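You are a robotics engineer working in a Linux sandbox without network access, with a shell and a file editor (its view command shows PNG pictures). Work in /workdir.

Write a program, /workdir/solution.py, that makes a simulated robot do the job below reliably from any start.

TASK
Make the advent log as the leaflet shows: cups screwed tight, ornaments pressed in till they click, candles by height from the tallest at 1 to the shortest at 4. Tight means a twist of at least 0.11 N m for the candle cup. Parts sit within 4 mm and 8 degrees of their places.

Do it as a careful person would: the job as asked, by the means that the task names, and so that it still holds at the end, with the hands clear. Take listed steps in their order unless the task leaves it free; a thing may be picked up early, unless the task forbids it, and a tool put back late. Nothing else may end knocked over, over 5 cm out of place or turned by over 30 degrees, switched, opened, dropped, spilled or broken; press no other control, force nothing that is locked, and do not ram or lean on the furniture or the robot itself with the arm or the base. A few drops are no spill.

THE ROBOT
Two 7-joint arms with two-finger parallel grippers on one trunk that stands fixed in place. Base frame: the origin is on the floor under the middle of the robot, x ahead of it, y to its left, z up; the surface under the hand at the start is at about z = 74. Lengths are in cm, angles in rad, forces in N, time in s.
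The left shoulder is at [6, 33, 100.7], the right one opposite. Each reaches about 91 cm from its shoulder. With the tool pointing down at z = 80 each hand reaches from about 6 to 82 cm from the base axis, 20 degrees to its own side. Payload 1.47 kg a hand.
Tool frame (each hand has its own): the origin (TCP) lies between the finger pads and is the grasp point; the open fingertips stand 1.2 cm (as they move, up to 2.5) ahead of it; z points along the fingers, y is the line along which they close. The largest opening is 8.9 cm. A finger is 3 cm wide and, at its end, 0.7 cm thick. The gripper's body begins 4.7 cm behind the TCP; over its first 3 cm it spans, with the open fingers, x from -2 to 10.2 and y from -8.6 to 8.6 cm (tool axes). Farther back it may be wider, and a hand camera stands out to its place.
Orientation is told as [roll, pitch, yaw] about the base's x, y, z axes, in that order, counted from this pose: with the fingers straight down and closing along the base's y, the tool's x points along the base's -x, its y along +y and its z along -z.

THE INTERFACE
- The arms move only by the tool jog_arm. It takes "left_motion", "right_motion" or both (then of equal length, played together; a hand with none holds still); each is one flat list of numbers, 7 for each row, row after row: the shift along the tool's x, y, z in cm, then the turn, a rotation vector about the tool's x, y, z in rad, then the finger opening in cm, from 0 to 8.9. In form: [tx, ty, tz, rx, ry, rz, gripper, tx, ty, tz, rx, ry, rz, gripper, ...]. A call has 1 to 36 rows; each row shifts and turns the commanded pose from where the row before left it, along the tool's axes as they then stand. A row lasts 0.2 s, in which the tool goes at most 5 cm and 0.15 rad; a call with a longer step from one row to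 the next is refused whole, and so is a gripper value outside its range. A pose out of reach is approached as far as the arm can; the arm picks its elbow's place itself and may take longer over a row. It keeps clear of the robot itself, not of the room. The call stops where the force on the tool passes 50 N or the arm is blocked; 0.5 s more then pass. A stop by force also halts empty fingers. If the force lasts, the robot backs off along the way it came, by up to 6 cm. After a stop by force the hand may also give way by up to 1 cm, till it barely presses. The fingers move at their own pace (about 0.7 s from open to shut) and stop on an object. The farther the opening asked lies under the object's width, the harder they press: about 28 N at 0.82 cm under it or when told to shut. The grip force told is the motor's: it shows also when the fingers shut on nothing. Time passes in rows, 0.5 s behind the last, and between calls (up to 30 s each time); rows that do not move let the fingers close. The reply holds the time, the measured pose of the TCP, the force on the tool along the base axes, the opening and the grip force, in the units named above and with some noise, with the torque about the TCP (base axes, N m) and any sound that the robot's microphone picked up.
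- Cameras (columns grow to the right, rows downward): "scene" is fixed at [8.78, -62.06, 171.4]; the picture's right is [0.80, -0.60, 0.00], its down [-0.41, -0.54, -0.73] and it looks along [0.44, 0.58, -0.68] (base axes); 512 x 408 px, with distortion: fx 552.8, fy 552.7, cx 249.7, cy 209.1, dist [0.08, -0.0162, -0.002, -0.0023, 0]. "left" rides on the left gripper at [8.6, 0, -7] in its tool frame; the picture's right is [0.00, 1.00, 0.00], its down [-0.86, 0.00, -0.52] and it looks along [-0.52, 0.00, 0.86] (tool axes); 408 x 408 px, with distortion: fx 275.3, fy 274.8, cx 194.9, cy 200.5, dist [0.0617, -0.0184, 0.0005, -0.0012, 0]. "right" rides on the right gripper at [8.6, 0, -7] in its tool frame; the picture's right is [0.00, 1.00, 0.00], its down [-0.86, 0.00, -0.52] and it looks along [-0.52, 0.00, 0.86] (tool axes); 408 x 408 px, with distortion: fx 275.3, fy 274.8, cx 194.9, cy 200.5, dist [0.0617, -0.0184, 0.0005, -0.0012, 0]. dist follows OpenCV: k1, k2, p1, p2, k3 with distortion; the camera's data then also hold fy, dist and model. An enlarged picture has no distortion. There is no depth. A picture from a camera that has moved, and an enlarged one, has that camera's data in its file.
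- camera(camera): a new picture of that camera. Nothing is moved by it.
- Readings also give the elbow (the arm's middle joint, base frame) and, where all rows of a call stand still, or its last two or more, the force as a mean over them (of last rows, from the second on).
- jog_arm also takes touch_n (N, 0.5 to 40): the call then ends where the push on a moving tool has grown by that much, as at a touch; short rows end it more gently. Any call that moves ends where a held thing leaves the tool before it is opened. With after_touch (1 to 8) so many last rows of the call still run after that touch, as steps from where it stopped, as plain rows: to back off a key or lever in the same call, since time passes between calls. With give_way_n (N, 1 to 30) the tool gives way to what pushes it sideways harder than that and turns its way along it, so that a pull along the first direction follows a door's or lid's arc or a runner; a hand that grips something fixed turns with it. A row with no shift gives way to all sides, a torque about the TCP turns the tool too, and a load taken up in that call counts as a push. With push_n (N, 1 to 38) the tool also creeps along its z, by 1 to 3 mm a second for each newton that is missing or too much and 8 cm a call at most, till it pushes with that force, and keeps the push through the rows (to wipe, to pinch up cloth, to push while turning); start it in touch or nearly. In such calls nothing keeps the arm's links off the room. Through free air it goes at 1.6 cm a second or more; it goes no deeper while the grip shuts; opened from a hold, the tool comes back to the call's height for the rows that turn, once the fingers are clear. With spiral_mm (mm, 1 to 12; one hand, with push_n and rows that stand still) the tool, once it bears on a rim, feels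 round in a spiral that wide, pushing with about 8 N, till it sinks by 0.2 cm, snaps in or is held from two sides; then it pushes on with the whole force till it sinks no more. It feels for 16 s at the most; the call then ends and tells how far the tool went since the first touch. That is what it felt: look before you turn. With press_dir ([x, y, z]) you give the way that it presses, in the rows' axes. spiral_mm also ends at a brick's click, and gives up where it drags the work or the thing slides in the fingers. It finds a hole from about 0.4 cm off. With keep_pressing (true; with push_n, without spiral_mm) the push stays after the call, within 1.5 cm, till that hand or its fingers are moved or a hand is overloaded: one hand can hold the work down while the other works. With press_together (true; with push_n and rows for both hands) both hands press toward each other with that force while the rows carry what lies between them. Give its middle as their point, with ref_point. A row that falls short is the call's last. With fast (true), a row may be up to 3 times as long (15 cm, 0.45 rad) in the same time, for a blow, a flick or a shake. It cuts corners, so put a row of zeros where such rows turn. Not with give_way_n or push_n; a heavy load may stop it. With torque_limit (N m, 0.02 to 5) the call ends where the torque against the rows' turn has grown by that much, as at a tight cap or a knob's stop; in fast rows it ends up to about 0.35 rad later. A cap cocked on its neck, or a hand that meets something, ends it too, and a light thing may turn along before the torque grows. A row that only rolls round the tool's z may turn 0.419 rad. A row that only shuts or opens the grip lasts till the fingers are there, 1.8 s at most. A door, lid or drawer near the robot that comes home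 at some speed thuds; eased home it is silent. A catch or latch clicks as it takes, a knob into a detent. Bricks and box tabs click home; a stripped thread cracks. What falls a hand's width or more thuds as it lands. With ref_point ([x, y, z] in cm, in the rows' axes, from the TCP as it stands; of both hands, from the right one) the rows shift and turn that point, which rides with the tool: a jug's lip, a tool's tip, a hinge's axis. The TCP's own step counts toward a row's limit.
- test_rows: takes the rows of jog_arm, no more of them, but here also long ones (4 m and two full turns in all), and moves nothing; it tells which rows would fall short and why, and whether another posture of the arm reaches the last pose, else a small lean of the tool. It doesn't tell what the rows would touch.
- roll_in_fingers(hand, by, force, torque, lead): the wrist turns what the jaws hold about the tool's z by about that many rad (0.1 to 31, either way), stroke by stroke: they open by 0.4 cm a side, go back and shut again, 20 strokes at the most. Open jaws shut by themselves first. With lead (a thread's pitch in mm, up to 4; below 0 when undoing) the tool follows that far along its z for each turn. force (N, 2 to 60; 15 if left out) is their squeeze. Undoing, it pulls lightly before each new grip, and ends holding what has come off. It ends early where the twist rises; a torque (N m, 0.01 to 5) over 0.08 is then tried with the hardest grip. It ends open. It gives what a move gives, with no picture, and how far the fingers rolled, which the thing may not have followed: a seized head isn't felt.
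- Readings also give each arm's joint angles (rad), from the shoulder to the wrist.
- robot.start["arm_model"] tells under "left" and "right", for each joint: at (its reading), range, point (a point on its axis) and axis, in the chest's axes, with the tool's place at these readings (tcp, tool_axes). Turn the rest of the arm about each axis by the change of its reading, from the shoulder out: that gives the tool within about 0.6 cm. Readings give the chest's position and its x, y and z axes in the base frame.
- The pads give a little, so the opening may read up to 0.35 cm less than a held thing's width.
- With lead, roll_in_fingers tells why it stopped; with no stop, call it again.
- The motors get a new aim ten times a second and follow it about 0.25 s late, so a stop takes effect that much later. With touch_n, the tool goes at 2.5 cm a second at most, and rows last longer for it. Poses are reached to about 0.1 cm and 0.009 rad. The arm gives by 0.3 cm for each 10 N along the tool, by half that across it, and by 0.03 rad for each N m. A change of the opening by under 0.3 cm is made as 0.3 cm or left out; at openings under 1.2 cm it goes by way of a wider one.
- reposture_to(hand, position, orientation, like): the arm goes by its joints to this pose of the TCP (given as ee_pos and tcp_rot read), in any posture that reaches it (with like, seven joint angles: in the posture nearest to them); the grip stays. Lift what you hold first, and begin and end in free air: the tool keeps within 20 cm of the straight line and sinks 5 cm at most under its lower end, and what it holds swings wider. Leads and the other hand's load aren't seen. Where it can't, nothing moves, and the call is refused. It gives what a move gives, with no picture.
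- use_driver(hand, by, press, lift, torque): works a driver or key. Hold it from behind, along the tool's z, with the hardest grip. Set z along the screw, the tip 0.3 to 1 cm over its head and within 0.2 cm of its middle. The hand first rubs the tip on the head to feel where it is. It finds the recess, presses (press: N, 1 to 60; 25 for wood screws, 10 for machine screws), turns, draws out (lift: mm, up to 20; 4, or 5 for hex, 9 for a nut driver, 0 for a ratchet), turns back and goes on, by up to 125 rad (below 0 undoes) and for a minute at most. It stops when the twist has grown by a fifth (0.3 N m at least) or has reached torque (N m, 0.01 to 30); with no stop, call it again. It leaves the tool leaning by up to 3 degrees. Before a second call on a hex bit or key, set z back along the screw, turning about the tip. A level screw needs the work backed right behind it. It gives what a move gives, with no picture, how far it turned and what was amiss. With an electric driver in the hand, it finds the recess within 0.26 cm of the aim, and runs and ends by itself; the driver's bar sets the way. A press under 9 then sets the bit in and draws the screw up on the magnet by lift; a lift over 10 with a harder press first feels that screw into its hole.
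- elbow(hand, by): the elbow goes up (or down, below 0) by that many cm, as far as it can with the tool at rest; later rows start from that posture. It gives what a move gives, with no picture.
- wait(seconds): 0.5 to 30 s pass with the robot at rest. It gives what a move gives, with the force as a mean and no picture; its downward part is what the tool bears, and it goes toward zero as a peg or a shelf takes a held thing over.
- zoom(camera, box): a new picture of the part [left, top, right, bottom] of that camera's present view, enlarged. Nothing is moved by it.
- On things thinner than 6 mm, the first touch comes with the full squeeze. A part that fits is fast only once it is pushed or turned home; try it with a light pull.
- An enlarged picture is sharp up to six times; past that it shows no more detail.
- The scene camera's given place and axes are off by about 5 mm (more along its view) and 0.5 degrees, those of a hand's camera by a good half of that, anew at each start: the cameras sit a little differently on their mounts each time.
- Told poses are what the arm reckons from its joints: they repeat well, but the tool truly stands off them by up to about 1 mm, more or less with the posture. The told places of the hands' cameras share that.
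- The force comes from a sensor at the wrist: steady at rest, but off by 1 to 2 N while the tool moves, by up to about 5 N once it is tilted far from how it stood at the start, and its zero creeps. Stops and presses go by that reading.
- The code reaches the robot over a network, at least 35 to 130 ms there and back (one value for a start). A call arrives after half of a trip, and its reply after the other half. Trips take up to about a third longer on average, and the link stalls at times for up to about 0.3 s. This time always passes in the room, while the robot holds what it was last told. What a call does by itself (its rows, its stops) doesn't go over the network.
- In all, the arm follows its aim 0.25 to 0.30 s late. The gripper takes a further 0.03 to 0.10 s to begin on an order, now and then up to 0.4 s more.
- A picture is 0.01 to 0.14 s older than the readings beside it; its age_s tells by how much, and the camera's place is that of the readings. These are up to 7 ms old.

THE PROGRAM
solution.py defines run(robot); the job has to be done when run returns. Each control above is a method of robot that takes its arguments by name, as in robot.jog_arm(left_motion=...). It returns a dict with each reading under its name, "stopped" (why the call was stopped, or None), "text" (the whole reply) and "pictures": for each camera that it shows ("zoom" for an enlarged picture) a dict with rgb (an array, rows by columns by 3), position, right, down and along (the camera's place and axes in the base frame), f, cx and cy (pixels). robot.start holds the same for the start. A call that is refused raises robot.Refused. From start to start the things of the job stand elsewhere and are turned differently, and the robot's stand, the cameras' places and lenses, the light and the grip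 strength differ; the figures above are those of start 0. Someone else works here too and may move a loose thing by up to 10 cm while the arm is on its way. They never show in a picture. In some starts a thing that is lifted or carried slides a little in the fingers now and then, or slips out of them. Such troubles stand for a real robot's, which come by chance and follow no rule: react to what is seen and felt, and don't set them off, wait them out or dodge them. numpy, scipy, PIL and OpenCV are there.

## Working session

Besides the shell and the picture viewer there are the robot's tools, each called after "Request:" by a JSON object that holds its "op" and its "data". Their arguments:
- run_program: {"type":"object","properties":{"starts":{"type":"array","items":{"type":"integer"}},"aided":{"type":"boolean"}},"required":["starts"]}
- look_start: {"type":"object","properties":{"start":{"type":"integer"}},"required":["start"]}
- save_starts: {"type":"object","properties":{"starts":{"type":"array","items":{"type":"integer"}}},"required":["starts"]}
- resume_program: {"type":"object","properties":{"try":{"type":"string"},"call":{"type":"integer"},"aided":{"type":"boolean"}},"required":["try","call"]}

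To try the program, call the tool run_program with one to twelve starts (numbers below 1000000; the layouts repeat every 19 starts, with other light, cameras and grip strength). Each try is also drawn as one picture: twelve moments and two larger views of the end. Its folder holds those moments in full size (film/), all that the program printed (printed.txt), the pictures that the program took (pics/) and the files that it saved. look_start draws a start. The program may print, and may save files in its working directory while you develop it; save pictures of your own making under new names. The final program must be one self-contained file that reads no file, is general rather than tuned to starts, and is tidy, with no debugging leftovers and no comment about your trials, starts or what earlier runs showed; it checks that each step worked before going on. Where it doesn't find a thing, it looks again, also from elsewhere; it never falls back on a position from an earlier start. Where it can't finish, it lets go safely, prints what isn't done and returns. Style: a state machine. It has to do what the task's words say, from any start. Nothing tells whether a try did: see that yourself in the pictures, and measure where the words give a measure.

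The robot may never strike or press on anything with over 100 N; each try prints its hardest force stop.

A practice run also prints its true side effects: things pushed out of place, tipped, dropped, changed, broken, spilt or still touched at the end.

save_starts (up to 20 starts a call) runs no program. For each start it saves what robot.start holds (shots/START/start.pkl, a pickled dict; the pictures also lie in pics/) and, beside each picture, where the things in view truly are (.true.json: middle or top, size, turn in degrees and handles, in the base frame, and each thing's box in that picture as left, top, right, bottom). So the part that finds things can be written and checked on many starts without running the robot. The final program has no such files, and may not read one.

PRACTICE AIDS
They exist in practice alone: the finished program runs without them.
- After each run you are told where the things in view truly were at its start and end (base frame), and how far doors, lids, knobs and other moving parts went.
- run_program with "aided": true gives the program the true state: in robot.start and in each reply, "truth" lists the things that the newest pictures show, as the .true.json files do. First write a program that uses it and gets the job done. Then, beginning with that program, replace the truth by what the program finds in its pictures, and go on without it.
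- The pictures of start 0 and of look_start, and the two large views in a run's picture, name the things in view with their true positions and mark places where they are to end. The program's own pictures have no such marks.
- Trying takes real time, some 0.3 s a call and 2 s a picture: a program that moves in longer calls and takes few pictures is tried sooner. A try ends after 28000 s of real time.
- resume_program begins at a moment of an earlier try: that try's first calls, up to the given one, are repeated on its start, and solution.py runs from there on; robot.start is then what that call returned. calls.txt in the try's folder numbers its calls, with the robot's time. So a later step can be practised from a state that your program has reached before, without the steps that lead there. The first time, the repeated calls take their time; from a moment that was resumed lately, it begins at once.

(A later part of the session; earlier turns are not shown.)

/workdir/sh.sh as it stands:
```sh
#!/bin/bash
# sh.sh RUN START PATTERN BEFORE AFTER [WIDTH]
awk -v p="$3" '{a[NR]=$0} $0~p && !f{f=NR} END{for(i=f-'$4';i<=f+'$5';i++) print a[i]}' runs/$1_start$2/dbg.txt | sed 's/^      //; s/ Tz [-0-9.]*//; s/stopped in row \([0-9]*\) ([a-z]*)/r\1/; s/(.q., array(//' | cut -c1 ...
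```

Request:
{"op": "run_program", "data": {"starts": [278,279,280,281,282,283,284,272,276,277,269,271], "aided": true}}

```text
start 278: the program ran to its end; ended at 1717 s after 1168 calls; force stops 0; side effects: none; picture: runs/023_start278/film.png
truly, at the start (base frame, cm): log slice middle [63.0, -1.6, 76.6], turned -88.0 degrees; tallest candle middle [66.4, 22.0, 80.6], turned 89.0 degrees; tall candle middle [66.3, 16.0, 79.4], turned 89.0 degrees; short candle middle [71.2, 31.1, 77.7], turned 159.0 degrees; shortest candle middle [59.9, 22.1, 76.9], turned 89.0 degrees; candle cup middle [55.0, 24.8, 77.0], turned -54.0 degrees; candle cup middle [51.2, 14.1, 77.0], turned 44.0 degrees; candle cup middle [70.5, -17.2, 77.0], turned 8.0 degrees; candle cup middle [72.1, -35.6, 75.4], turned -9.0 degrees; frosted cone middle [54.3, -20.0, 77.2], turned -90.0 degrees; frosted cone middle [64.7, -38.4, 75.4], turned -82.0 degrees; wooden toadstool middle [60.8, -20.0, 76.8], turned -90.0 degrees; wooden toadstool middle [54.3, -32.0, 76.8], turned -90.0 degrees; star pick middle [66.5, -15.5, 75.7], turned 55.0 degrees; pick board middle [60.8, -26.0, 74.8], turned -90.0 degrees; candle board middle [59.9, 22.1, 74.8], turned -91.0 degrees
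truly, at the end (base frame, cm): log slice middle [63.0, -1.6, 76.6], turned -88.0 degrees; tallest candle middle [67.5, 3.2, 86.0], turned 75.0 degrees; tall candle middle [67.8, -6.2, 84.7], turned 75.0 degrees; short candle middle [58.4, -6.5, 83.5], turned 124.0 degrees; shortest candle middle [58.1, 2.9, 82.2], turned 78.0 degrees; candle cup middle [58.4, -6.5, 79.9], turned -72.0 degrees; candle cup middle [67.5, 3.2, 79.9], turned 51.0 degrees; candle cup middle [67.8, -6.2, 79.9], turned 19.0 degrees; candle cup middle [58.1, 2.9, 79.9], turned 33.0 degrees; frosted cone middle [70.8, -1.4, 80.2], turned -38.0 degrees; frosted cone middle [55.2, -1.9, 80.2], turned -130.0 degrees; wooden toadstool middle [62.7, 6.2, 79.8], turned -74.0 degrees; wooden toadstool middle [63.2, -9.4, 79.8], turned -66.0 degrees; star pick middle [63.0, -1.6, 82.9], turned 92.0 degrees; pick board middle [60.8, -26.0, 74.8], turned -90.0 degrees; candle board middle [59.9, 22.1, 74.8], turned -91.0 degrees
align: the cone sits too badly in the fingers
The advent log is made.
t 1716 cpu 143

start 279: the program ran to its end; ended at 1260 s after 883 calls; force stops 0; side effects: none; picture: runs/023_start279/film.png
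truly, at the start (base frame, cm): log slice middle [64.8, 3.8, 76.6], turned -92.0 degrees; tallest candle middle [72.3, 27.0, 80.6], turned 90.0 degrees; tall candle middle [72.3, 21.0, 79.4], turned 90.0 degrees; short candle middle [76.3, 37.0, 77.7], turned 147.0 degrees; shortest candle middle [65.8, 27.0, 76.9], turned 90.0 degrees; candle cup middle [62.9, 39.9, 75.4], turned 2.0 degrees; candle cup middle [53.9, 19.0, 75.9], turned 113.0 degrees; candle cup middle [67.9, -22.3, 77.0], turned 122.0 degrees; candle cup middle [72.8, -27.4, 77.0], turned 94.0 degrees; frosted cone middle [59.0, -16.4, 77.2], turned -86.0 degrees; frosted cone middle [66.4, -27.9, 77.2], turned -86.0 degrees; wooden toadstool middle [50.4, -24.2, 75.8], turned -167.0 degrees; wooden toadstool middle [59.9, -28.4, 76.8], turned -86.0 degrees; star pick middle [83.1, -25.6, 74.7], turned -61.0 degrees; candle board middle [65.8, 27.0, 74.8], turned -90.0 degrees; pick board middle [65.9, -21.9, 74.8], turned -86.0 degrees
truly, at the end (base frame, cm): log slice middle [64.8, 3.7, 76.6], turned -92.0 degrees; tallest candle middle [69.7, 8.2, 86.0], turned 76.0 degrees; tall candle middle [69.3, -1.2, 84.7], turned 77.0 degrees; short candle middle [60.0, -0.8, 83.5], turned 110.0 degrees; shortest candle middle [60.3, 8.6, 82.2], turned 69.0 degrees; candle cup middle [69.7, 8.2, 79.9], turned 7.0 degrees; candle cup middle [60.3, 8.6, 79.9], turned 180.0 degrees; candle cup middle [69.3, -1.2, 79.9], turned 152.0 degrees; candle cup middle [59.9, -0.8, 79.9], turned 126.0 degrees; frosted cone middle [57.0, 4.0, 80.2], turned -77.0 degrees; frosted cone middle [72.6, 3.4, 80.2], turned -91.0 degrees; wooden toadstool middle [64.5, -4.1, 79.8], turned 135.0 degrees; wooden toadstool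 middle [65.1, 11.5, 79.8], turned -3.0 degrees; star pick middle [64.8, 3.7, 82.9], turned -92.0 degrees; candle board middle [65.8, 27.0, 74.8], turned -90.0 degrees; pick board middle [65.9, -21.9, 74.8], turned -86.0 degrees
grasp: the cup was not caught well
The advent log is made.
t 1260 cpu 100

start 280: the program ran to its end; ended at 1261 s after 872 calls; force stops 0; side effects: none; picture: runs/023_start280/film.png
truly, at the start (base frame, cm): log slice middle [61.6, 8.5, 76.6], turned -89.0 degrees; tallest candle middle [66.3, 31.9, 80.6], turned 92.0 degrees; tall candle middle [66.5, 25.9, 79.4], turned 92.0 degrees; short candle middle [66.1, 37.9, 78.1], turned 92.0 degrees; shortest candle middle [59.8, 31.6, 76.9], turned 92.0 degrees; candle cup middle [53.2, 34.6, 77.0], turned 161.0 degrees; candle cup middle [46.0, 27.3, 75.4], turned 90.0 degrees; candle cup middle [70.3, -7.0, 77.0], turned 86.0 degrees; candle cup middle [75.1, -21.0, 75.4], turned 93.0 degrees; frosted cone middle [48.8, -8.1, 75.4], turned -140.0 degrees; frosted cone middle [60.8, -21.0, 77.2], turned -90.0 degrees; wooden toadstool middle [60.7, -9.0, 76.8], turned -90.0 degrees; wooden toadstool middle [49.8, -25.6, 75.7], turned -144.0 degrees; star pick middle [67.3, -14.9, 79.9], turned -90.0 degrees; pick board middle [60.8, -15.0, 74.8], turned -90.0 degrees; candle board middle [59.8, 31.6, 74.8], turned -88.0 degrees
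truly, at the end (base frame, cm): log slice middle [61.5, 8.5, 76.6], turned -89.0 degrees; tallest candle middle [66.1, 13.3, 86.0], turned 70.0 degrees; tall candle middle [66.2, 3.9, 84.7], turned 71.0 degrees; short candle middle [56.8, 3.7, 83.5], turned 64.0 degrees; shortest candle middle [56.8, 13.2, 82.2], turned 78.0 degrees; candle cup middle [56.7, 13.2, 79.9], turned 143.0 degrees; candle cup middle [66.2, 3.9, 79.9], turned -23.0 degrees; candle cup middle [56.8, 3.8, 79.9], turned 110.0 degrees; candle cup middle [66.1, 13.3, 79.9], turned 53.0 degrees; frosted cone middle [69.3, 8.6, 80.2], turned -119.0 degrees; frosted cone middle [53.7, 8.4, 80.2], turned -60.0 degrees; wooden toadstool middle [61.4, 16.3, 79.8], turned -74.0 degrees; wooden toadstool middle [61.6, 0.7, 79.8], turned -105.0 degrees; star pick middle [61.5, 8.5, 82.9], turned -90.0 degrees; candle board middle [59.8, 31.7, 74.8], turned -88.0 degrees; pick board middle [60.8, -15.0, 74.8], turned -90.0 degrees
The advent log is made.
t 1261 cpu 90

start 281: the program ran to its end; ended at 1199 s after 822 calls; force stops 0; side effects: none; picture: runs/023_start281/film.png
truly, at the start (base frame, cm): log slice middle [61.2, -1.2, 76.6], turned -98.0 degrees; tallest candle middle [67.3, 22.0, 80.6], turned 90.0 degrees; tall candle middle [67.3, 16.0, 79.4], turned 90.0 degrees; short candle middle [72.3, 32.3, 77.7], turned -72.0 degrees; shortest candle middle [60.8, 22.0, 76.9], turned 90.0 degrees; candle cup middle [57.7, 30.9, 77.0], turned -120.0 degrees; candle cup middle [51.7, 18.2, 77.0], turned 110.0 degrees; candle cup middle [69.7, -18.8, 77.0], turned 166.0 degrees; candle cup middle [74.2, -32.2, 75.4], turned -90.0 degrees; frosted cone middle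 [53.8, -19.9, 77.2], turned -89.0 degrees; frosted cone middle [61.9, -37.0, 75.4], turned -13.0 degrees; wooden toadstool middle [60.3, -19.8, 76.8], turned -89.0 degrees; wooden toadstool middle [53.9, -31.9, 76.8], turned -89.0 degrees; star pick middle [73.4, -21.2, 74.7], turned -16.0 degrees; pick board middle [60.4, -25.8, 74.8], turned -89.0 degrees; candle board middle [60.8, 22.0, 74.8], turned -90.0 degrees
truly, at the end (base frame, cm): log slice middle [61.2, -1.3, 76.6], turned -98.0 degrees; tallest candle middle [66.5, 2.7, 86.0], turned 68.0 degrees; tall candle middle [65.2, -6.6, 84.7], turned 70.0 degrees; short candle middle [55.9, -5.3, 83.5], turned -104.0 degrees; shortest candle middle [57.2, 4.0, 82.2], turned 71.0 degrees; candle cup middle [57.2, 4.0, 79.9], turned -149.0 degrees; candle cup middle [55.9, -5.3, 79.9], turned 100.0 degrees; candle cup middle [65.2, -6.6, 79.9], turned -171.0 degrees; candle cup middle [66.5, 2.7, 79.9], turned -80.0 degrees; frosted cone middle [53.5, -0.2, 80.2], turned -68.0 degrees; frosted cone middle [68.9, -2.4, 80.2], turned -54.0 degrees; wooden toadstool middle [60.1, -9.0, 79.8], turned -79.0 degrees; wooden toadstool middle [62.3, 6.4, 79.8], turned -50.0 degrees; star pick middle [61.2, -1.3, 82.9], turned -99.0 degrees; pick board middle [60.3, -25.8, 74.8], turned -89.0 degrees; candle board middle [60.8, 22.0, 74.8], turned -90.0 degrees
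The advent log is made.
t 1199 cpu 89

start 282: the program ran to its end; ended at 1967 s after 1488 calls; force stops 0; side effects: none; picture: runs/023_start282/film.png
truly, at the start (base frame, cm): log slice middle [59.8, -7.0, 76.6], turned -90.0 degrees; tallest candle middle [67.6, 20.3, 80.6], turned 78.0 degrees; tall candle middle [66.3, 14.4, 79.4], turned 78.0 degrees; short candle middle [68.8, 26.1, 78.1], turned 78.0 degrees; shortest candle middle [61.2, 21.6, 76.9], turned 78.0 degrees; candle cup middle [56.9, 24.9, 77.0], turned 39.0 degrees; candle cup middle [53.5, 10.6, 75.4], turned 175.0 degrees; candle cup middle [69.1, -20.1, 75.9], turned 131.0 degrees; candle cup middle [66.9, -34.8, 77.0], turned 89.0 degrees; frosted cone middle [47.5, -29.7, 75.5], turned 147.0 degrees; frosted cone middle [60.8, -37.0, 77.2], turned -90.0 degrees; wooden toadstool middle [60.8, -25.0, 76.8], turned -90.0 degrees; wooden toadstool middle [54.3, -37.0, 76.8], turned -90.0 degrees; star pick middle [51.4, -20.0, 74.7], turned -67.0 degrees; candle board middle [61.2, 21.6, 74.8], turned -102.0 degrees; pick board middle [60.8, -31.0, 74.8], turned -90.0 degrees
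truly, at the end (base frame, cm): log slice middle [59.8, -6.9, 76.6], turned -90.0 degrees; tallest candle middle [64.5, -2.3, 86.0], turned 59.0 degrees; tall candle middle [64.5, -11.6, 84.7], turned 58.0 degrees; short candle middle [55.1, -11.6, 83.5], turned 34.0 degrees; shortest candle middle [55.1, -2.2, 82.2], turned 52.0 degrees; candle cup middle [55.1, -2.2, 79.9], turned 25.0 degrees; candle cup middle [64.5, -11.6, 79.9], turned -87.0 degrees; candle cup middle [55.1, -11.6, 79.9], turned 101.0 degrees; candle cup middle [64.5, -2.2, 79.9], turned 123.0 degrees; frosted cone middle [52.0, -6.9, 80.2], turned -47.0 degrees; frosted cone middle [67.6, -6.9, 80.2], turned -60.0 degrees; wooden toadstool middle [59.8, -14.7, 79.8], turned -75.0 degrees; wooden toadstool middle [59.8, 0.9, 79.8], turned -55.0 degrees; star pick middle [59.8, -6.9, 82.9], turned 91.0 degrees; pick board middle [60.8, -31.0, 74.8], turned -90.0 degrees; candle board middle [61.2, 21.6, 74.8], turned -102.0 degrees
release: the cup did not stay where it was put
carry: the right arm was stopped on its way or lost its load
lower: the star does not go down
The advent log is made.
t 1967 cpu 135

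start 283: the program ran to its end; ended at 1438 s after 919 calls; force stops 1, the hardest at 50 N; side effects: none; picture: runs/023_start283/film.png
truly, at the start (base frame, cm): log slice middle [68.7, 3.2, 76.6], turned -88.0 degrees; tallest candle middle [73.5, 27.7, 80.6], turned 93.0 degrees; tall candle middle [73.8, 21.7, 79.4], turned 93.0 degrees; short candle middle [73.2, 33.7, 78.1], turned 93.0 degrees; shortest candle middle [67.0, 27.4, 76.9], turned 93.0 degrees; candle cup middle [61.6, 34.3, 77.0], turned -61.0 degrees; candle cup middle [61.3, 23.2, 77.0], turned 173.0 degrees; candle cup middle [80.4, -16.4, 75.4], turned -77.0 degrees; candle cup middle [68.0, -22.1, 77.0], turned 100.0 degrees; frosted cone middle [51.0, -13.2, 75.4], turned 176.0 degrees; frosted cone middle [65.8, -27.0, 77.2], turned -90.0 degrees; wooden toadstool middle [51.8, -17.6, 76.3], turned 152.0 degrees; wooden toadstool middle [61.0, -32.4, 75.7], turned -18.0 degrees; star pick middle [72.3, -21.0, 79.9], turned -90.0 degrees; two-hook tree half middle [70.3, -74.9, 85.0], turned -90.0 degrees; tree board middle [74.3, -75.5, 74.8], turned -90.0 degrees
truly, at the end (base frame, cm): log slice middle [68.6, 3.4, 76.6], turned -88.0 degrees; tallest candle middle [73.1, 8.3, 86.0], turned 81.0 degrees; tall candle middle [73.4, -1.1, 84.7], turned 62.0 degrees; short candle middle [64.1, -1.4, 83.5], turned 65.0 degrees; shortest candle middle [63.7, 8.0, 82.2], turned 71.0 degrees; candle cup middle [73.1, 8.3, 79.9], turned -52.0 degrees; candle cup middle [63.7, 8.0, 79.9], turned 176.0 degrees; candle cup middle [73.4, -1.1, 79.9], turned -78.0 degrees; candle cup middle [64.0, -1.4, 79.9], turned 135.0 degrees; frosted cone middle [60.8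, 3.1, 80.2], turned -74.0 degrees; frosted cone middle [76.3, 3.7, 80.2], turned -134.0 degrees; wooden toadstool middle [68.2, 11.2, 79.8], turned -24.0 degrees; wooden toadstool middle [68.9, -4.4, 79.8], turned -165.0 degrees; star pick middle [68.6, 3.4, 82.9], turned -88.0 degrees; candle board middle [67.1, 27.4, 74.8], turned -87.0 degrees; pick board middle [65.8, -21.0, 74.8], turned -90.0 degrees
The advent log is made.
t 1438 cpu 93

start 284: the program ran to its end; ended at 1455 s after 938 calls; force stops 0; side effects: none; picture: runs/023_start284/film.png
truly, at the start (base frame, cm): log slice middle [57.0, 0.3, 76.6], turned -89.0 degrees; tallest candle middle [68.4, 24.5, 80.6], turned 100.0 degrees; tall candle middle [69.5, 18.6, 79.4], turned 100.0 degrees; short candle middle [67.3, 30.5, 78.1], turned 100.0 degrees; shortest candle middle [62.0, 23.4, 76.9], turned 100.0 degrees; candle cup middle [54.2, 29.7, 77.0], turned -138.0 degrees; candle cup middle [56.7, 16.3, 77.0], turned 100.0 degrees; candle cup middle [62.9, -26.5, 77.0], turned 52.0 degrees; candle cup middle [68.6, -39.0, 75.4], turned 5.0 degrees; frosted cone middle [54.3, -20.0, 77.2], turned -90.0 degrees; frosted cone middle [72.4, -10.3, 75.4], turned 122.0 degrees; wooden toadstool middle [60.8, -20.0, 76.8], turned -90.0 degrees; wooden toadstool middle [74.0, -25.0, 76.3], turned 26.0 degrees; star pick middle [67.3, -26.0, 79.9], turned -90.0 degrees; candle board middle [62.0, 23.4, 74.8], turned -80.0 degrees; pick board middle [60.8, -26.0, 74.8], turned -90.0 degrees
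truly, at the end (base frame, cm): log slice middle [57.0, 0.3, 76.6], turned -90.0 degrees; tallest candle middle [61.6, 5.0, 86.0], turned 83.0 degrees; tall candle middle [61.7, -4.4, 84.7], turned 80.0 degrees; short candle middle [52.3, -4.4, 83.5], turned 67.0 degrees; shortest candle middle [52.3, 4.9, 82.2], turned 75.0 degrees; candle cup middle [52.3, -4.5, 79.9], turned -162.0 degrees; candle cup middle [61.7, 5.0, 79.9], turned 98.0 degrees; candle cup middle [52.3, 4.9, 79.9], turned 89.0 degrees; candle cup middle [61.7, -4.4, 79.9], turned -7.0 degrees; frosted cone middle [49.2, 0.2, 80.2], turned -79.0 degrees; frosted cone middle [64.8, 0.3, 80.2], turned -80.0 degrees; wooden toadstool middle [57.0, -7.5, 79.8], turned -78.0 degrees; wooden toadstool middle [56.9, 8.1, 79.8], turned 32.0 degrees; star pick middle [57.0, 0.3, 82.9], turned -89.0 degrees; pick board middle [60.8, -26.0, 74.8], turned -90.0 degrees; candle board middle [62.0, 23.4, 74.8], turned -80.0 degrees
The advent log is made.
t 1455 cpu 100

start 272: the program ran to its end; ended at 1473 s after 1022 calls; force stops 0; side effects: none; picture: runs/023_start272/film.png
truly, at the start (base frame, cm): log slice middle [64.0, -7.1, 76.6], turned 6.0 degrees; tallest candle middle [70.8, 19.1, 80.6], turned 97.0 degrees; tall candle middle [71.5, 13.1, 79.4], turned 97.0 degrees; short candle middle [77.0, 25.7, 77.7], turned 154.0 degrees; shortest candle middle [64.4, 18.3, 76.9], turned 97.0 degrees; candle cup middle [59.7, 25.9, 77.0], turned -179.0 degrees; candle cup middle [59.8, 13.1, 77.0], turned 146.0 degrees; candle cup middle [77.7, -25.3, 75.4], turned -117.0 degrees; candle cup middle [67.5, -30.8, 77.0], turned 80.0 degrees; frosted cone middle [78.2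, -30.0, 75.5], turned 51.0 degrees; frosted cone middle [83.0, -43.2, 75.5], turned -71.0 degrees; wooden toadstool middle [65.8, -25.0, 76.8], turned -90.0 degrees; wooden toadstool middle [59.3, -37.0, 76.8], turned -90.0 degrees; star pick middle [72.3, -31.0, 79.9], turned -90.0 degrees; candle board middle [64.4, 18.3, 74.8], turned -83.0 degrees; pick board middle [65.8, -31.0, 74.8], turned -90.0 degrees
truly, at the end (base frame, cm): log slice middle [64.0, -7.1, 76.6], turned 7.0 degrees; tallest candle middle [58.8, -3.0, 86.0], turned 80.0 degrees; tall candle middle [68.1, -1.9, 84.7], turned 86.0 degrees; short candle middle [69.2, -11.3, 83.5], turned 150.0 degrees; shortest candle middle [59.9, -12.4, 82.2], turned 66.0 degrees; candle cup middle [69.2, -11.3, 79.9], turned 118.0 degrees; candle cup middle [58.8, -3.0, 79.9], turned 140.0 degrees; candle cup middle [68.1, -1.9, 79.9], turned -82.0 degrees; candle cup middle [59.9, -12.4, 79.9], turned 112.0 degrees; frosted cone middle [63.1, 0.6, 80.2], turned -120.0 degrees; frosted cone middle [64.9, -14.9, 80.2], turned 115.0 degrees; wooden toadstool middle [56.3, -8.1, 79.8], turned -69.0 degrees; wooden toadstool middle [71.7, -6.2, 79.8], turned -81.0 degrees; star pick middle [64.0, -7.1, 82.9], turned 7.0 degrees; pick board middle [65.8, -31.0, 74.8], turned -90.0 degrees; candle board middle [64.4, 18.3, 74.8], turned -83.0 degrees
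release: the cup did not stay where it was put
The advent log is made.
t 1473 cpu 122

start 276: the program ran to its end; ended at 1167 s after 793 calls; force stops 0; side effects: none; picture: runs/023_start276/film.png
truly, at the start (base frame, cm): log slice middle [63.5, 4.7, 76.6], turned -179.0 degrees; tallest candle middle [74.8, 26.8, 80.6], turned 87.0 degrees; tall candle middle [74.5, 20.8, 79.4], turned 87.0 degrees; short candle middle [75.1, 32.8, 78.1], turned 87.0 degrees; shortest candle middle [68.3, 27.1, 76.9], turned 87.0 degrees; candle cup middle [66.6, 36.1, 77.0], turned 45.0 degrees; candle cup middle [61.5, 24.5, 77.0], turned -104.0 degrees; candle cup middle [78.2, -21.5, 75.4], turned -78.0 degrees; candle cup middle [72.4, -30.3, 77.0], turned -78.0 degrees; frosted cone middle [58.6, -10.2, 75.5], turned 9.0 degrees; frosted cone middle [65.3, -28.5, 77.2], turned -83.0 degrees; wooden toadstool middle [63.9, -16.6, 76.8], turned -83.0 degrees; wooden toadstool middle [58.9, -29.3, 76.8], turned -83.0 degrees; star pick middle [68.1, -7.2, 75.7], turned 176.0 degrees; pick board middle [64.6, -22.6, 74.8], turned -83.0 degrees
truly, at the end (base frame, cm): log slice middle [63.6, 4.7, 76.6], turned -179.0 degrees; tallest candle middle [68.4, 0.1, 86.0], turned 67.0 degrees; tall candle middle [58.9, -0.1, 84.7], turned 67.0 degrees; short candle middle [58.7, 9.4, 83.5], turned 67.0 degrees; shortest candle middle [68.2, 9.5, 82.2], turned 78.0 degrees; candle cup middle [58.8, 9.3, 79.9], turned 19.0 degrees; candle cup middle [68.2, 9.5, 79.9], turned -98.0 degrees; candle cup middle [68.4, 0.1, 79.9], turned -32.0 degrees; candle cup middle [59.0, -0.1, 79.9], turned -38.0 degrees; frosted cone middle [63.4, 12.5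, 80.2], turned 150.0 degrees; frosted cone middle [63.7, -3.1, 80.2], turned -59.0 degrees; wooden toadstool middle [55.8, 4.6, 79.9], turned -66.0 degrees; wooden toadstool middle [71.4, 4.9, 79.8], turned -18.0 degrees; star pick middle [63.6, 4.7, 82.9], turned -180.0 degrees; pick board middle [64.6, -22.6, 74.8], turned -83.0 degrees; candle board middle [68.3, 27.1, 74.8], turned -92.0 degrees
approach: the cup is not where it was
The advent log is made.
t 1167 cpu 94

start 277: the program ran to its end; ended at 1120 s after 733 calls; force stops 0; side effects: none; picture: runs/023_start277/film.png
truly, at the start (base frame, cm): log slice middle [59.4, 5.1, 76.6], turned -90.0 degrees; tallest candle middle [65.0, 29.0, 80.6], turned 97.0 degrees; tall candle middle [65.7, 23.0, 79.4], turned 97.0 degrees; short candle middle [64.3, 34.9, 78.1], turned 97.0 degrees; shortest candle middle [58.6, 28.2, 76.9], turned 97.0 degrees; candle cup middle [55.3, 33.5, 77.0], turned 115.0 degrees; candle cup middle [54.8, 25.8, 77.0], turned 105.0 degrees; candle cup middle [66.1, -16.7, 77.0], turned 91.0 degrees; candle cup middle [74.3, -27.8, 75.4], turned -77.0 degrees; frosted cone middle [53.1, -16.9, 77.2], turned -89.0 degrees; frosted cone middle [59.7, -28.8, 77.2], turned -89.0 degrees; wooden toadstool middle [59.6, -16.8, 76.8], turned -89.0 degrees; wooden toadstool middle [53.2, -28.9, 76.8], turned -89.0 degrees; star pick middle [67.0, -8.6, 74.7], turned -80.0 degrees; candle board middle [58.6, 28.2, 74.8], turned -83.0 degrees; pick board middle [59.7, -22.8, 74.8], turned -89.0 degrees
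truly, at the end (base frame, cm): log slice middle [59.4, 5.1, 76.6], turned -90.0 degrees; tallest candle middle [64.1, 9.8, 86.0], turned 84.0 degrees; tall candle middle [64.1, 0.4, 84.7], turned 78.0 degrees; short candle middle [54.7, 0.4, 83.5], turned 53.0 degrees; shortest candle middle [54.7, 9.8, 82.2], turned 71.0 degrees; candle cup middle [64.1, 0.4, 79.9], turned 87.0 degrees; candle cup middle [54.7, 9.8, 79.9], turned 100.0 degrees; candle cup middle [54.7, 0.4, 79.9], turned 113.0 degrees; candle cup middle [64.1, 9.8, 79.9], turned 77.0 degrees; frosted cone middle [51.6, 5.1, 80.2], turned -75.0 degrees; frosted cone middle [67.2, 5.1, 80.2], turned -87.0 degrees; wooden toadstool middle [59.4, -2.7, 79.8], turned -76.0 degrees; wooden toadstool middle [59.4, 12.9, 79.8], turned -19.0 degrees; star pick middle [59.4, 5.1, 82.9], turned -90.0 degrees; candle board middle [58.6, 28.2, 74.8], turned -83.0 degrees; pick board middle [59.7, -22.8, 74.8], turned -89.0 degrees
The advent log is made.
t 1120 cpu 75

start 269: the program ran to its end; ended at 1432 s after 986 calls; force stops 0; side effects: none; picture: runs/023_start269/film.png
truly, at the start (base frame, cm): log slice middle [59.0, -5.8, 76.6], turned -91.0 degrees; tallest candle middle [67.3, 17.0, 80.6], turned 90.0 degrees; tall candle middle [67.3, 11.0, 79.4], turned 90.0 degrees; short candle middle [67.3, 23.0, 78.1], turned 90.0 degrees; shortest candle middle [60.8, 17.0, 76.9], turned 90.0 degrees; candle cup middle [57.1, 30.1, 75.4], turned 18.0 degrees; candle cup middle [51.9, 8.8, 77.0], turned 54.0 degrees; candle cup middle [64.0, -23.7, 77.0], turned 14.0 degrees; candle cup middle [68.3, -43.9, 75.4], turned 176.0 degrees; frosted cone middle [52.4, -26.0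, 77.2], turned -84.0 degrees; frosted cone middle [52.5, -43.0, 75.4], turned -155.0 degrees; wooden toadstool middle [58.9, -25.3, 76.8], turned -84.0 degrees; wooden toadstool middle [43.9, -24.7, 76.3], turned -173.0 degrees; star pick middle [65.9, -30.6, 79.9], turned -84.0 degrees; pick board middle [59.5, -31.3, 74.8], turned -84.0 degrees; candle board middle [60.8, 17.0, 74.8], turned -90.0 degrees
truly, at the end (base frame, cm): log slice middle [59.0, -5.9, 76.6], turned -92.0 degrees; tallest candle middle [63.8, -1.3, 86.0], turned 72.0 degrees; tall candle middle [63.6, -10.7, 84.7], turned 68.0 degrees; short candle middle [54.2, -10.5, 83.5], turned 60.0 degrees; shortest candle middle [54.5, -1.0, 82.2], turned 65.0 degrees; candle cup middle [54.2, -10.4, 79.9], turned 63.0 degrees; candle cup middle [54.5, -1.0, 79.9], turned 49.0 degrees; candle cup middle [63.9, -1.3, 79.9], turned 44.0 degrees; candle cup middle [63.6, -10.7, 79.9], turned 101.0 degrees; frosted cone middle [66.8, -6.1, 80.2], turned -60.0 degrees; frosted cone middle [51.2, -5.7, 80.2], turned 149.0 degrees; wooden toadstool middle [59.2, 1.9, 79.8], turned -62.0 degrees; wooden toadstool middle [58.8, -13.7, 79.8], turned 44.0 degrees; star pick middle [59.0, -5.9, 82.9], turned -91.0 degrees; pick board middle [59.5, -31.3, 74.8], turned -84.0 degrees; candle board middle [60.8, 17.0, 74.8], turned -90.0 degrees
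approach: the left arm was stopped on its way or lost its load
align: the cone sits too badly in the fingers
The advent log is made.
t 1432 cpu 131

start 271: the program ran to its end; ended at 1287 s after 845 calls; force stops 0; side effects: none; picture: runs/023_start271/film.png
truly, at the start (base frame, cm): log slice middle [60.1, -0.8, 76.6], turned -95.0 degrees; tallest candle middle [67.3, 22.0, 80.6], turned 90.0 degrees; tall candle middle [67.3, 16.0, 79.4], turned 90.0 degrees; short candle middle [63.1, 32.1, 77.7], turned -97.0 degrees; shortest candle middle [60.8, 22.0, 76.9], turned 90.0 degrees; candle cup middle [56.2, 27.3, 77.0], turned -80.0 degrees; candle cup middle [56.8, 16.4, 77.0], turned 84.0 degrees; candle cup middle [74.1, -21.3, 75.4], turned 114.0 degrees; candle cup middle [67.3, -32.0, 77.0], turned 90.0 degrees; frosted cone middle [47.2, -21.1, 75.4], turned 149.0 degrees; frosted cone middle [75.1, -34.0, 75.5], turned -81.0 degrees; wooden toadstool middle [60.8, -20.0, 76.8], turned -90.0 degrees; wooden toadstool middle [54.3, -32.0, 76.8], turned -90.0 degrees; star pick middle [67.3, -26.0, 79.9], turned -90.0 degrees; candle board middle [60.8, 22.0, 74.8], turned -90.0 degrees; two-hook tree half middle [65.3, -79.9, 85.0], turned -90.0 degrees
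truly, at the end (base frame, cm): log slice middle [60.1, -0.9, 76.6], turned -95.0 degrees; tallest candle middle [65.2, 3.4, 86.0], turned 67.0 degrees; tall candle middle [64.4, -6.0, 84.7], turned 70.0 degrees; short candle middle [55.0, -5.2, 83.5], turned -141.0 degrees; shortest candle middle [55.8, 4.2, 82.2], turned 72.0 degrees; candle cup middle [55.8, 4.2, 79.9], turned -99.0 degrees; candle cup middle [55.0, -5.2, 79.9], turned 56.0 degrees; candle cup middle [65.2, 3.4, 79.9], turned 150.0 degrees; candle cup middle [64.4, -6.0, 79.9], turned 123.0 degrees; frosted cone middle [67.9, -1.6, 80.2], turned -125.0 degrees; frosted cone middle [52.3, -0.2, 80.2], turned 174.0 degrees; wooden toadstool middle [59.4, -8.7, 79.8], turned -75.0 degrees; wooden toadstool middle [60.8, 6.9, 79.8], turned -49.0 degrees; star pick middle [60.1, -0.9, 82.9], turned -94.0 degrees; pick board middle [60.8, -26.0, 74.8], turned -90.0 degrees; candle board middle [60.8, 22.0, 74.8], turned -90.0 degrees
carry: the left arm was stopped on its way or lost its load
The advent log is made.
t 1287 cpu 101
```

```bash
cd /workdir && cp -r src src_023_backup && ./sh.sh 023 269 'approach: the left arm was stopped' 25 25 220
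```

```text
SURVEY t=0 cpu=0
#1 7 rep r  [36.08, -32.91, 105.36] [  0. -24.  20.] F [0.0, 0.1, -0.3] w 8.88 [-0.16, -0.96,  0.03,  2.65,  0.24,  1.1 ,  2.58]))  
#2 14 rep l  [53.0, 30.8, 103.64] [ -0.   3. -30.] F [-0.2, 0.2, 0.4] w 8.88 [ 0.15,  0.01, -0.1 ,  1.81, -0.02,  1.36,  2.68]))  
#8 16 rep l  [65.82, 31.01, 103.04] [  -0.   11. -115.] F [-0.6, 0.8, 0.4] w 8.88 [ 0.11,  0.37, -0.  ,  1.4 , -0.19,  1.31,  1.28]))  
#14 19 rep l  [67.28, 24.23, 99.42] [  0.  13. 170.] F [-0.8, 0.5, -0.1] w 8.88 [ 0.11,  0.32,  0.04,  1.62, -0.01,  0.97, -0.03]))  
#20 23 rep l  [36.03, 32.9, 105.37] [  0. -24. -20.] F [-0.7, 0.5, -0.8] w 8.88 [-0.16, -0.96,  0.03,  2.65,  0.24,  1.09,  2.58]))  
#21 26 rep r  [53.0, -30.87, 103.6] [ 0.  3. 30.] F [-0.1, 0.2, 0.0] w 8.88 [ 0.03,  0.01,  0.02,  1.82, -0.03,  1.36,  2.68]))  
#27 29 rep r  [65.74, -31.02, 103.04] [  0.  11. 115.] F [0.2, 0.0, -0.1] w 8.88 [ 0.09,  0.36,  0.02,  1.41, -0.2 ,  1.31,  1.28]))  
#33 32 rep r  [67.19, -24.33, 99.45] [   0.   13. -170.] F [0.4, 0.1, 0.3] w 8.88 [ 0.12,  0.31,  0.02,  1.63,  0.  ,  0.96, -0.04]))  
#39 34 rep l  [36.03, 32.91, 105.42] [  0. -24. -20.] F [-0.9, 0.4, -0.6] w 8.88 [-0.16, -0.96,  0.03,  2.65,  0.24,  1.09,  2.58]))  
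#40 37 rep r  [53.23, -13.68, 95.89] [ 0. -9. 55.] F [0.3, 0.0, 0.1] w 8.88 [ 0.42,  0.06, -0.06,  2.04,  0.11,  0.93,  2.48]))  
#42 39 rep r  [62.21, -10.6, 97.48] [  0.   3. 125.] F [0.0, 0.0, 0.3] w 8.88 [ 0.37,  0.46,  0.04,  1.41, -0.07,  1.26,  1.39]))  
#44 43 rep r  [36.07, -32.93, 105.4] [  0. -24.  20.] F [0.1, 0.1, 0.1] w 8.88 [-0.12, -0.96, -0.01,  2.66,  0.21,  1.09,  2.61]))  
#45 46 rep l  [53.32, 2.3, 95.85] [  0.  -9. -55.] F [-0.1, 0.0, -0.5] w 8.88 [0.55, 0.22, 0.01, 1.83, 0.07, 0.95, 2.71]))  
#47 49 rep l  [62.27, -0.85, 97.53] [  -0.    3. -125.] F [-0.4, 0.2, 0.0] w 8.88 [ 0.55,  0.7 ,  0.02,  1.02, -0.07,  1.42,  1.53]))  
  log n 61 moved [ 0.11 -0.23  0.  ] -1.59
  log [59.01 -5.93 78.5 ] -1.6 boards 2 leaflet [78.85 -1.55 74.  ] parts 13 [(array([ 0.23, -0.04,  0.86]), array([ 0.21,  0.02, -0.11])), (array([-0.09,  0.07, -0.09]), array([0.46, 0.03, 0.01]))]
    toadstool [ 58.83 -25.4   78.2 ] 0
    cup [ 63.99 -23.78  77.  ] 0
    cup [51.96  8.7  77.  ] 0
    tall candle [67.27 10.95 79.4 ] 0
    shortest candle [60.82 16.94 76.9 ] 0
    tallest candle [67.27 16.98 80.65] 0
    short candle [67.26 22.98 78.15] 0
    cone [ 52.39 -26.02  77.5 ] 0
```

```bash
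cd /workdir && wc -l src/*.py && cat src/f_arm.py
```

```text
   143 src/a_head.py
    87 src/b_parts.py
   105 src/c_view.py
   287 src/d_scene.py
   340 src/e_find.py
   246 src/f_arm.py
   487 src/g_plan.py
   177 src/h_bench.py
   372 src/i_job.py
  2244 total


# ---------------------------------------------------------------- the robot's body

FINGERS_DOWN = np.diag([-1.0, 1.0, -1.0])
OPEN = 8.9
PAD_HALF, PAD_THICKNESS = 1.5, 0.7
CAMERA_ON_TOOL = Pose(np.array([8.6, 0, -7.0]), np.array([[0, -0.855, -0.5186], [1, 0, 0], [0, -0.5186, 0.855]]))


def tool_pose(position, angles):
    return Pose(np.array(position, float), Rotation.from_euler('xyz', angles).as_matrix() @ FINGERS_DOWN)


def viewpoint(point, distance, yaw, elevation):
    """The tool pose whose camera looks at the point from that distance and direction."""
    R = turn(UP * yaw) @ turn([0, elevation - math.asin(CAMERA_ON_TOOL.axis[2]), 0]) @ FINGERS_DOWN
    return Pose(point - R @ (CAMERA_ON_TOOL.axis * distance + CAMERA_ON_TOOL.p), R)


def fingertip(width):
    """How far the fingertips stand ahead of the TCP at this opening."""
    return math.sqrt(5.5 ** 2 - (width / 2 - 0.85) ** 2) - 3.0


def pad_balls(width):
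    """The finger pads as balls (x, y, z, radius) in the tool's frame."""
    tip, y = fingertip(width), width / 2
    balls = [(x, y + dy, tip, 0) for x in (-PAD_HALF, -0.5, 0.5, PAD_HALF) for dy in (0, PAD_THICKNESS)]
    balls += [(x, y + 0.35, tip - back, 0.4) for x in (-1.15, -0.4, 0.4, 1.15) for back in (0.6, 1.5, 2.6, 3.8)]
    balls += [(x, y + 0.8, tip - back, 0.6) for x in (-0.4, 0.4) for back in (1.3, 2.4, 3.5, 4.7)]
    return np.vstack([balls, np.array(balls) * [1, -1, 1, 1]])


def mask_finger(view, tool, width):
    """Takes out of a view what the nearer finger hides of a held part."""
    side, tip, mask = tool.inverse()(view.pose.p)[1], fingertip(width), view.blank()
    if abs(side) > width / 2:
        for half, back, ends in ((PAD_HALF, PAD_THICKNESS, (tip - 4.2, tip)), (0.9, 1.35, (tip - 7.0, tip - 0.6))):
            view.paint(mask, tool(grid((-half, half), np.sign(side) * (width / 2 + np.array([0, back])), ends)), grow=2)
    for image in view.evidence.values():
        image[mask > 0] = 128


def body_balls(width):
    """The gripper behind its pads, with its camera."""
    finger = np.array([0, width / 2 + 0.6, fingertip(width) - 5.0, 1.1])
    knuckle = np.array([0, np.interp(width, [0, 3, 5, OPEN], [4.3, 5.6, 6.4, 7.7]),
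                        np.interp(width, [0, 3, 5, OPEN], [-4.3, -4.8, -5.4, -6.9]), 1.1])
    balls = np.vstack([np.linspace(finger, knuckle, 4), np.linspace(knuckle, [0, 4.2, -9.5, 1.3], 4)[1:],
                       [(0, 3.2, -6.8, 2.1), (0, 2.3, -9.8, 3.2), (0, 1.6, -13, 3.8)]])
    return np.vstack([balls, balls * [1, -1, 1, 1], [(0, 0, -6.8, 2.1), (0, 0, -17, 4.2), (-4.0, 0, -10, 2.7),
                                                     (9.2, 0, -8.2, 2.1), (6.8, 0, -10, 1.3), (4.8, 0, -11.3, 1.3)]])


def hand_balls(width):
    return np.vstack([pad_balls(width), body_balls(width)])


def placed_balls(balls, p, R):
    """Balls of the tool's frame in the room, for one pose or for many."""
    centres = balls[:, :3] @ np.swapaxes(R, -1, -2) + p[..., None, :]
    return np.concatenate([centres, np.broadcast_to(balls[:, 3:], centres.shape[:-1] + (1,))], -1)


class Linkage:
    """One arm's kinematics, for many postures at once."""

    def __init__(self, start, hand):
        model, axes = start['arm_model'][hand], np.array(start['chest axes']).T
        chest = Pose(np.array(start['chest position'], float), axes)
        self.side, self.at, self.limits = SIDE[hand], np.array(model['at']), np.array(model['range'])
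        self.points, self.axes = chest(model['point']), unit(np.array(model['axis']) @ axes.T)
        self.tool = chest @ Pose(np.array(model['tcp']), turn(rotvec_of(np.array(model['tool_axes']).T)))
        self.cross = np.array([np.cross(np.eye(3), axis) for axis in self.axes])
        self.shoulder = self.points[0]

    def forward(self, q):
        """The tool's place and axes, and a point and the axis of each joint."""
        R, t = np.tile(np.eye(3), (len(q), 1, 1)), np.zeros((len(q), 3))
        points, axes = [], []
        for point, axis, K, angle in zip(self.points, self.axes, self.cross, (q - self.at).T[..., None, None]):
            points.append(R @ point + t)
            axes.append(R @ axis)
            R = R @ (np.eye(3) + np.sin(angle) * K + (1 - np.cos(angle)) * (K @ K))
            t = points[-1] - R @ point
        return R @ self.tool.p + t, R @ self.tool.R, np.stack(points, 1), np.stack(axes, 1)

    def tool_at(self, q):
        p, R, _, _ = self.forward(q[None])
        return Pose(p[0], R[0])

    def jacobian(self, q):
        p, R, points, axes = self.forward(q)
        return p, R, np.concatenate([np.cross(axes, p[:, None] - points), axes], 2).transpose(0, 2, 1)

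    def inverse(self, p, R, near=None):
        """Elbow-up postures for these tool poses, and which of them reach their pose."""
        if near is None:
            wrist = p - 24 * R[:, :, 2] - self.shoulder
            q = np.tile([0, 0.4, 0, 1.5, 0, 1.1, 0], (len(p), 1))
            q[:, 0] = -self.side * np.arctan2(wrist[:, 1], wrist[:, 0])
            twist = np.swapaxes(self.forward(q)[1], 1, 2) @ R
            sense = np.sign(self.axes[6] @ self.tool.axis)
            q[:, 6] = sense * np.arctan2(twist[:, 1, 0] - twist[:, 0, 1], twist[:, 0, 0] + twist[:, 1, 1])
        else:
            q = np.array(np.broadcast_to(near, (len(p), 7)))
        scale = np.array([1, 1, 1, 20, 20, 20.0])
        for _ in range(12):
            here, axes, J = self.jacobian(q)
            error = np.c_[p - here, rotvec_of(R @ np.swapaxes(axes, 1, 2))] * scale
            J = J * scale[:, None] * [1, 1, 0, 1, 1, 1, 1]
            step = np.einsum('nij,nik->nj', J, np.linalg.solve(J @ np.swapaxes(J, 1, 2) + np.eye(6), error[..., None]))
            q += step * np.minimum(1, 0.6 / (np.abs(step).max(1, keepdims=True) + 1e-9))
        if near is None:
            q[:, 6] = (q[:, 6] + np.pi) % (2 * np.pi) - np.pi
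        return q, np.linalg.norm(error, axis=1) < 0.05

    def posture_for(self, point, look):
        """The posture for a look (distance, yaw, elevation) at a point, or as near to the point as the arm gets."""
        pose = viewpoint(np.array(point, float), look[0], -self.side * math.radians(look[1]), math.radians(look[2]))
        p = pose.p + np.outer(np.arange(20), unit((self.shoulder - pose.p) * [1, 1, 0]))
        q, reached = self.inverse(p, np.tile(pose.R, (len(p), 1, 1)))
        return q[np.argmax(reached & (q[:, 3] > 0.7))]

    def spare(self, q):
        """How far postures are from the nearest limit of a joint."""
        return np.minimum(q - self.limits[:, 0], self.limits[:, 1] - q).min(1)

    def strain(self, q):
        """How awkward postures are, from 0 on.

        It is infinite near a joint's limit, a stretched arm or a straight wrist, and far across the robot's front."""
        spare, stretch, wrist, across = self.spare(q) - 0.15, q[:, 3] - 0.58, q[:, 5] - 0.25, 1.3 - q[:, 0]
        strain = (ramp(spare, 0.35, 0) + 2 * ramp(stretch, 0.45, 0) + ramp(wrist, 0.35, 0) + 2 * ramp(across, 0.45, 0)
                  + ramp(abs(q[:, 4]), 1, 2))
        return np.where(np.min([spare, stretch, wrist, across, q[:, 1] + 1.2], 0) > 0, strain, np.inf)

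    def arm_balls(self, q):
        """The arm from the elbow to the flange, as balls."""
        p, R, points, axes = self.forward(q)
        elbow, wrist = points[:, 3], points[:, 5]
        bend = wrist + axes[:, 4] * np.sum((elbow - wrist) * axes[:, 4], 1, keepdims=True)
        centres = [elbow, (elbow + bend) / 2, *(wrist + (bend - wrist) * k for k in (0, 0.2, 0.4, 0.6, 0.8)),
                   p - 22 * R[:, :, 2], p - 27 * R[:, :, 2], (elbow + self.shoulder) / 2]
        radii = np.broadcast_to(np.array([10, 11, 6, 6, 6, 6.5, 7, 5, 5, 7.5])[:, None], (len(q), 10, 1))
        return np.concatenate([np.stack(centres, 1), radii], 2)


class Arm(Linkage):
    """One arm with its readings, its gripper and its camera. Its aim is the pose that it was last told."""

    def __init__(self, robot, hand):
        super().__init__(robot.start, hand)
        self.robot, self.hand, self.camera, self.opening = robot, hand, Camera(), OPEN
        self.lens, self.clicks = robot.start['pictures'][hand], 0
        self.home = self.posture_for((66, 22 * self.side, LOG_TOP), (52, 20, 35))
        self.read(robot.start, None)

    def read(self, reply, aim):
        self.pose = tool_pose(reply[self.hand + '_ee_pos'], reply[self.hand + '_tcp_rot'])
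        self.q, self.force, self.torque = (np.array(reply[f'{self.hand}_{name}'])
                                           for name in ('joint angles', 'wrist_force', 'ft_torque'))
        self.width = reply[self.hand + '_width']
        sounds = ' '.join(line for line in reply.get('text', '').splitlines() if line.startswith('heard'))
        self.clicks += 'snap' in sounds or 'click' in sounds
        short = aim and np.linalg.norm(aim.p - self.pose.p) > 0.6 + 0.12 * np.linalg.norm(self.force)
        arrived = not (short or reply.get('stopped'))
        self.aim = aim if aim and arrived else self.pose
        return arrived

    def balls_at(self, q):
        tool = self.tool_at(q)
        return np.vstack([placed_balls(hand_balls(self.width), tool.p, tool.R), self.arm_balls(q[None])[0]])

    @property
    def balls(self):
        return self.balls_at(self.q)

    @property
    def holding(self):
        return self.opening == 0 and self.width > 0.2

    @property
    def eye(self):
        return self.pose @ CAMERA_ON_TOOL @ self.camera.mount

    def follow(self, poses, **options):
        """Leads the tool through the poses, one in each row; False if the robot stopped before the last."""
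        for first in range(0, len(poses), 36):
            path = [self.aim, *poses[first:first + 36]]
            steps = [a.inverse() @ b for a, b in zip(path, path[1:])]
            rows = [round(float(x), 6) for step in steps for x in (*step.p, *rotvec_of(step.R), self.opening)]
            if not self.read(self.robot.jog_arm(**{self.hand + '_motion': rows}, **options), path[-1]):
                return False
        return True

    def move(self, pose, step=2.0, **options):
        """Goes straight to the pose."""
        shift, twist = pose.p - self.aim.p, rotvec_of(pose.R @ self.aim.R.T)
        count = max(1, math.ceil(max(np.linalg.norm(shift) / step, np.linalg.norm(twist) / 0.12)))
        shares = np.arange(1, count + 1) / count
        return self.follow([self.aim.turned(twist * k, self.aim.p).shifted(shift * k) for k in shares], **options)

    def shift(self, by, **options):
        return self.move(self.aim.shifted(by), **options)

    def twist(self, angle, step=0.4, lead=0.0, **options):
        """Turns clockwise about the vertical through the fingertips, sinking by the lead in each turn."""
        plumb = angle_between(self.aim.axis, -UP) < 0.03
        axis, about = self.aim.axis if plumb else -UP, self.aim(UP * fingertip(self.width))
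        count = max(1, math.ceil(abs(angle) / (step if plumb else min(step, 0.14))))
        return self.follow([self.aim.turned(axis * a, about).shifted(axis * lead * a / (2 * np.pi))
                            for a in np.arange(1, count + 1) * angle / count], **options)

    def rest(self, rows=2, **options):
        return self.follow([self.aim] * rows, **options)

    def grip(self, opening):
        self.opening = float(np.clip(opening, 0, OPEN))
        return self.rest(1)

    def take_posture(self, q):
        """Goes to the posture joint by joint; a long move that the robot refuses is made in halves."""
        pose = self.tool_at(q)
        angles = Rotation.from_matrix(pose.R @ FINGERS_DOWN).as_euler('xyz')
        try:
            return self.read(self.robot.reposture_to(hand=self.hand, position=pose.p.tolist(),
                                                     orientation=angles.tolist(), like=q.tolist()), pose)
        except self.robot.Refused:
            if np.abs(q - self.q).max() < 1.5:
                raise
            return self.take_posture((self.q + q) / 2) and self.take_posture(q)

    def picture(self, box):
        return self.robot.zoom(camera=self.hand, box=[int(round(x)) for x in box])['pictures']['zoom']

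    def box_round(self, point, size, rim=0.0):
        """The part of the camera's picture that shows that many cm round a point; None if it is out of view."""
        local, side = self.eye.inverse()(point), self.lens['rgb'].shape[0]
        middle = self.lens['f'] * local[:2] / max(local[2], 1e-3) + [self.lens['cx'], self.lens['cy']]
        if local[2] < 3 or np.abs(middle / side - 0.5).max() > 0.5 - rim:
            return None
        half = np.clip(self.lens['f'] * size / local[2] / 2, side / 12, side / 2)
        middle = np.clip(middle, half, side - half)
        return [*(middle - half), *(middle + half)]
```

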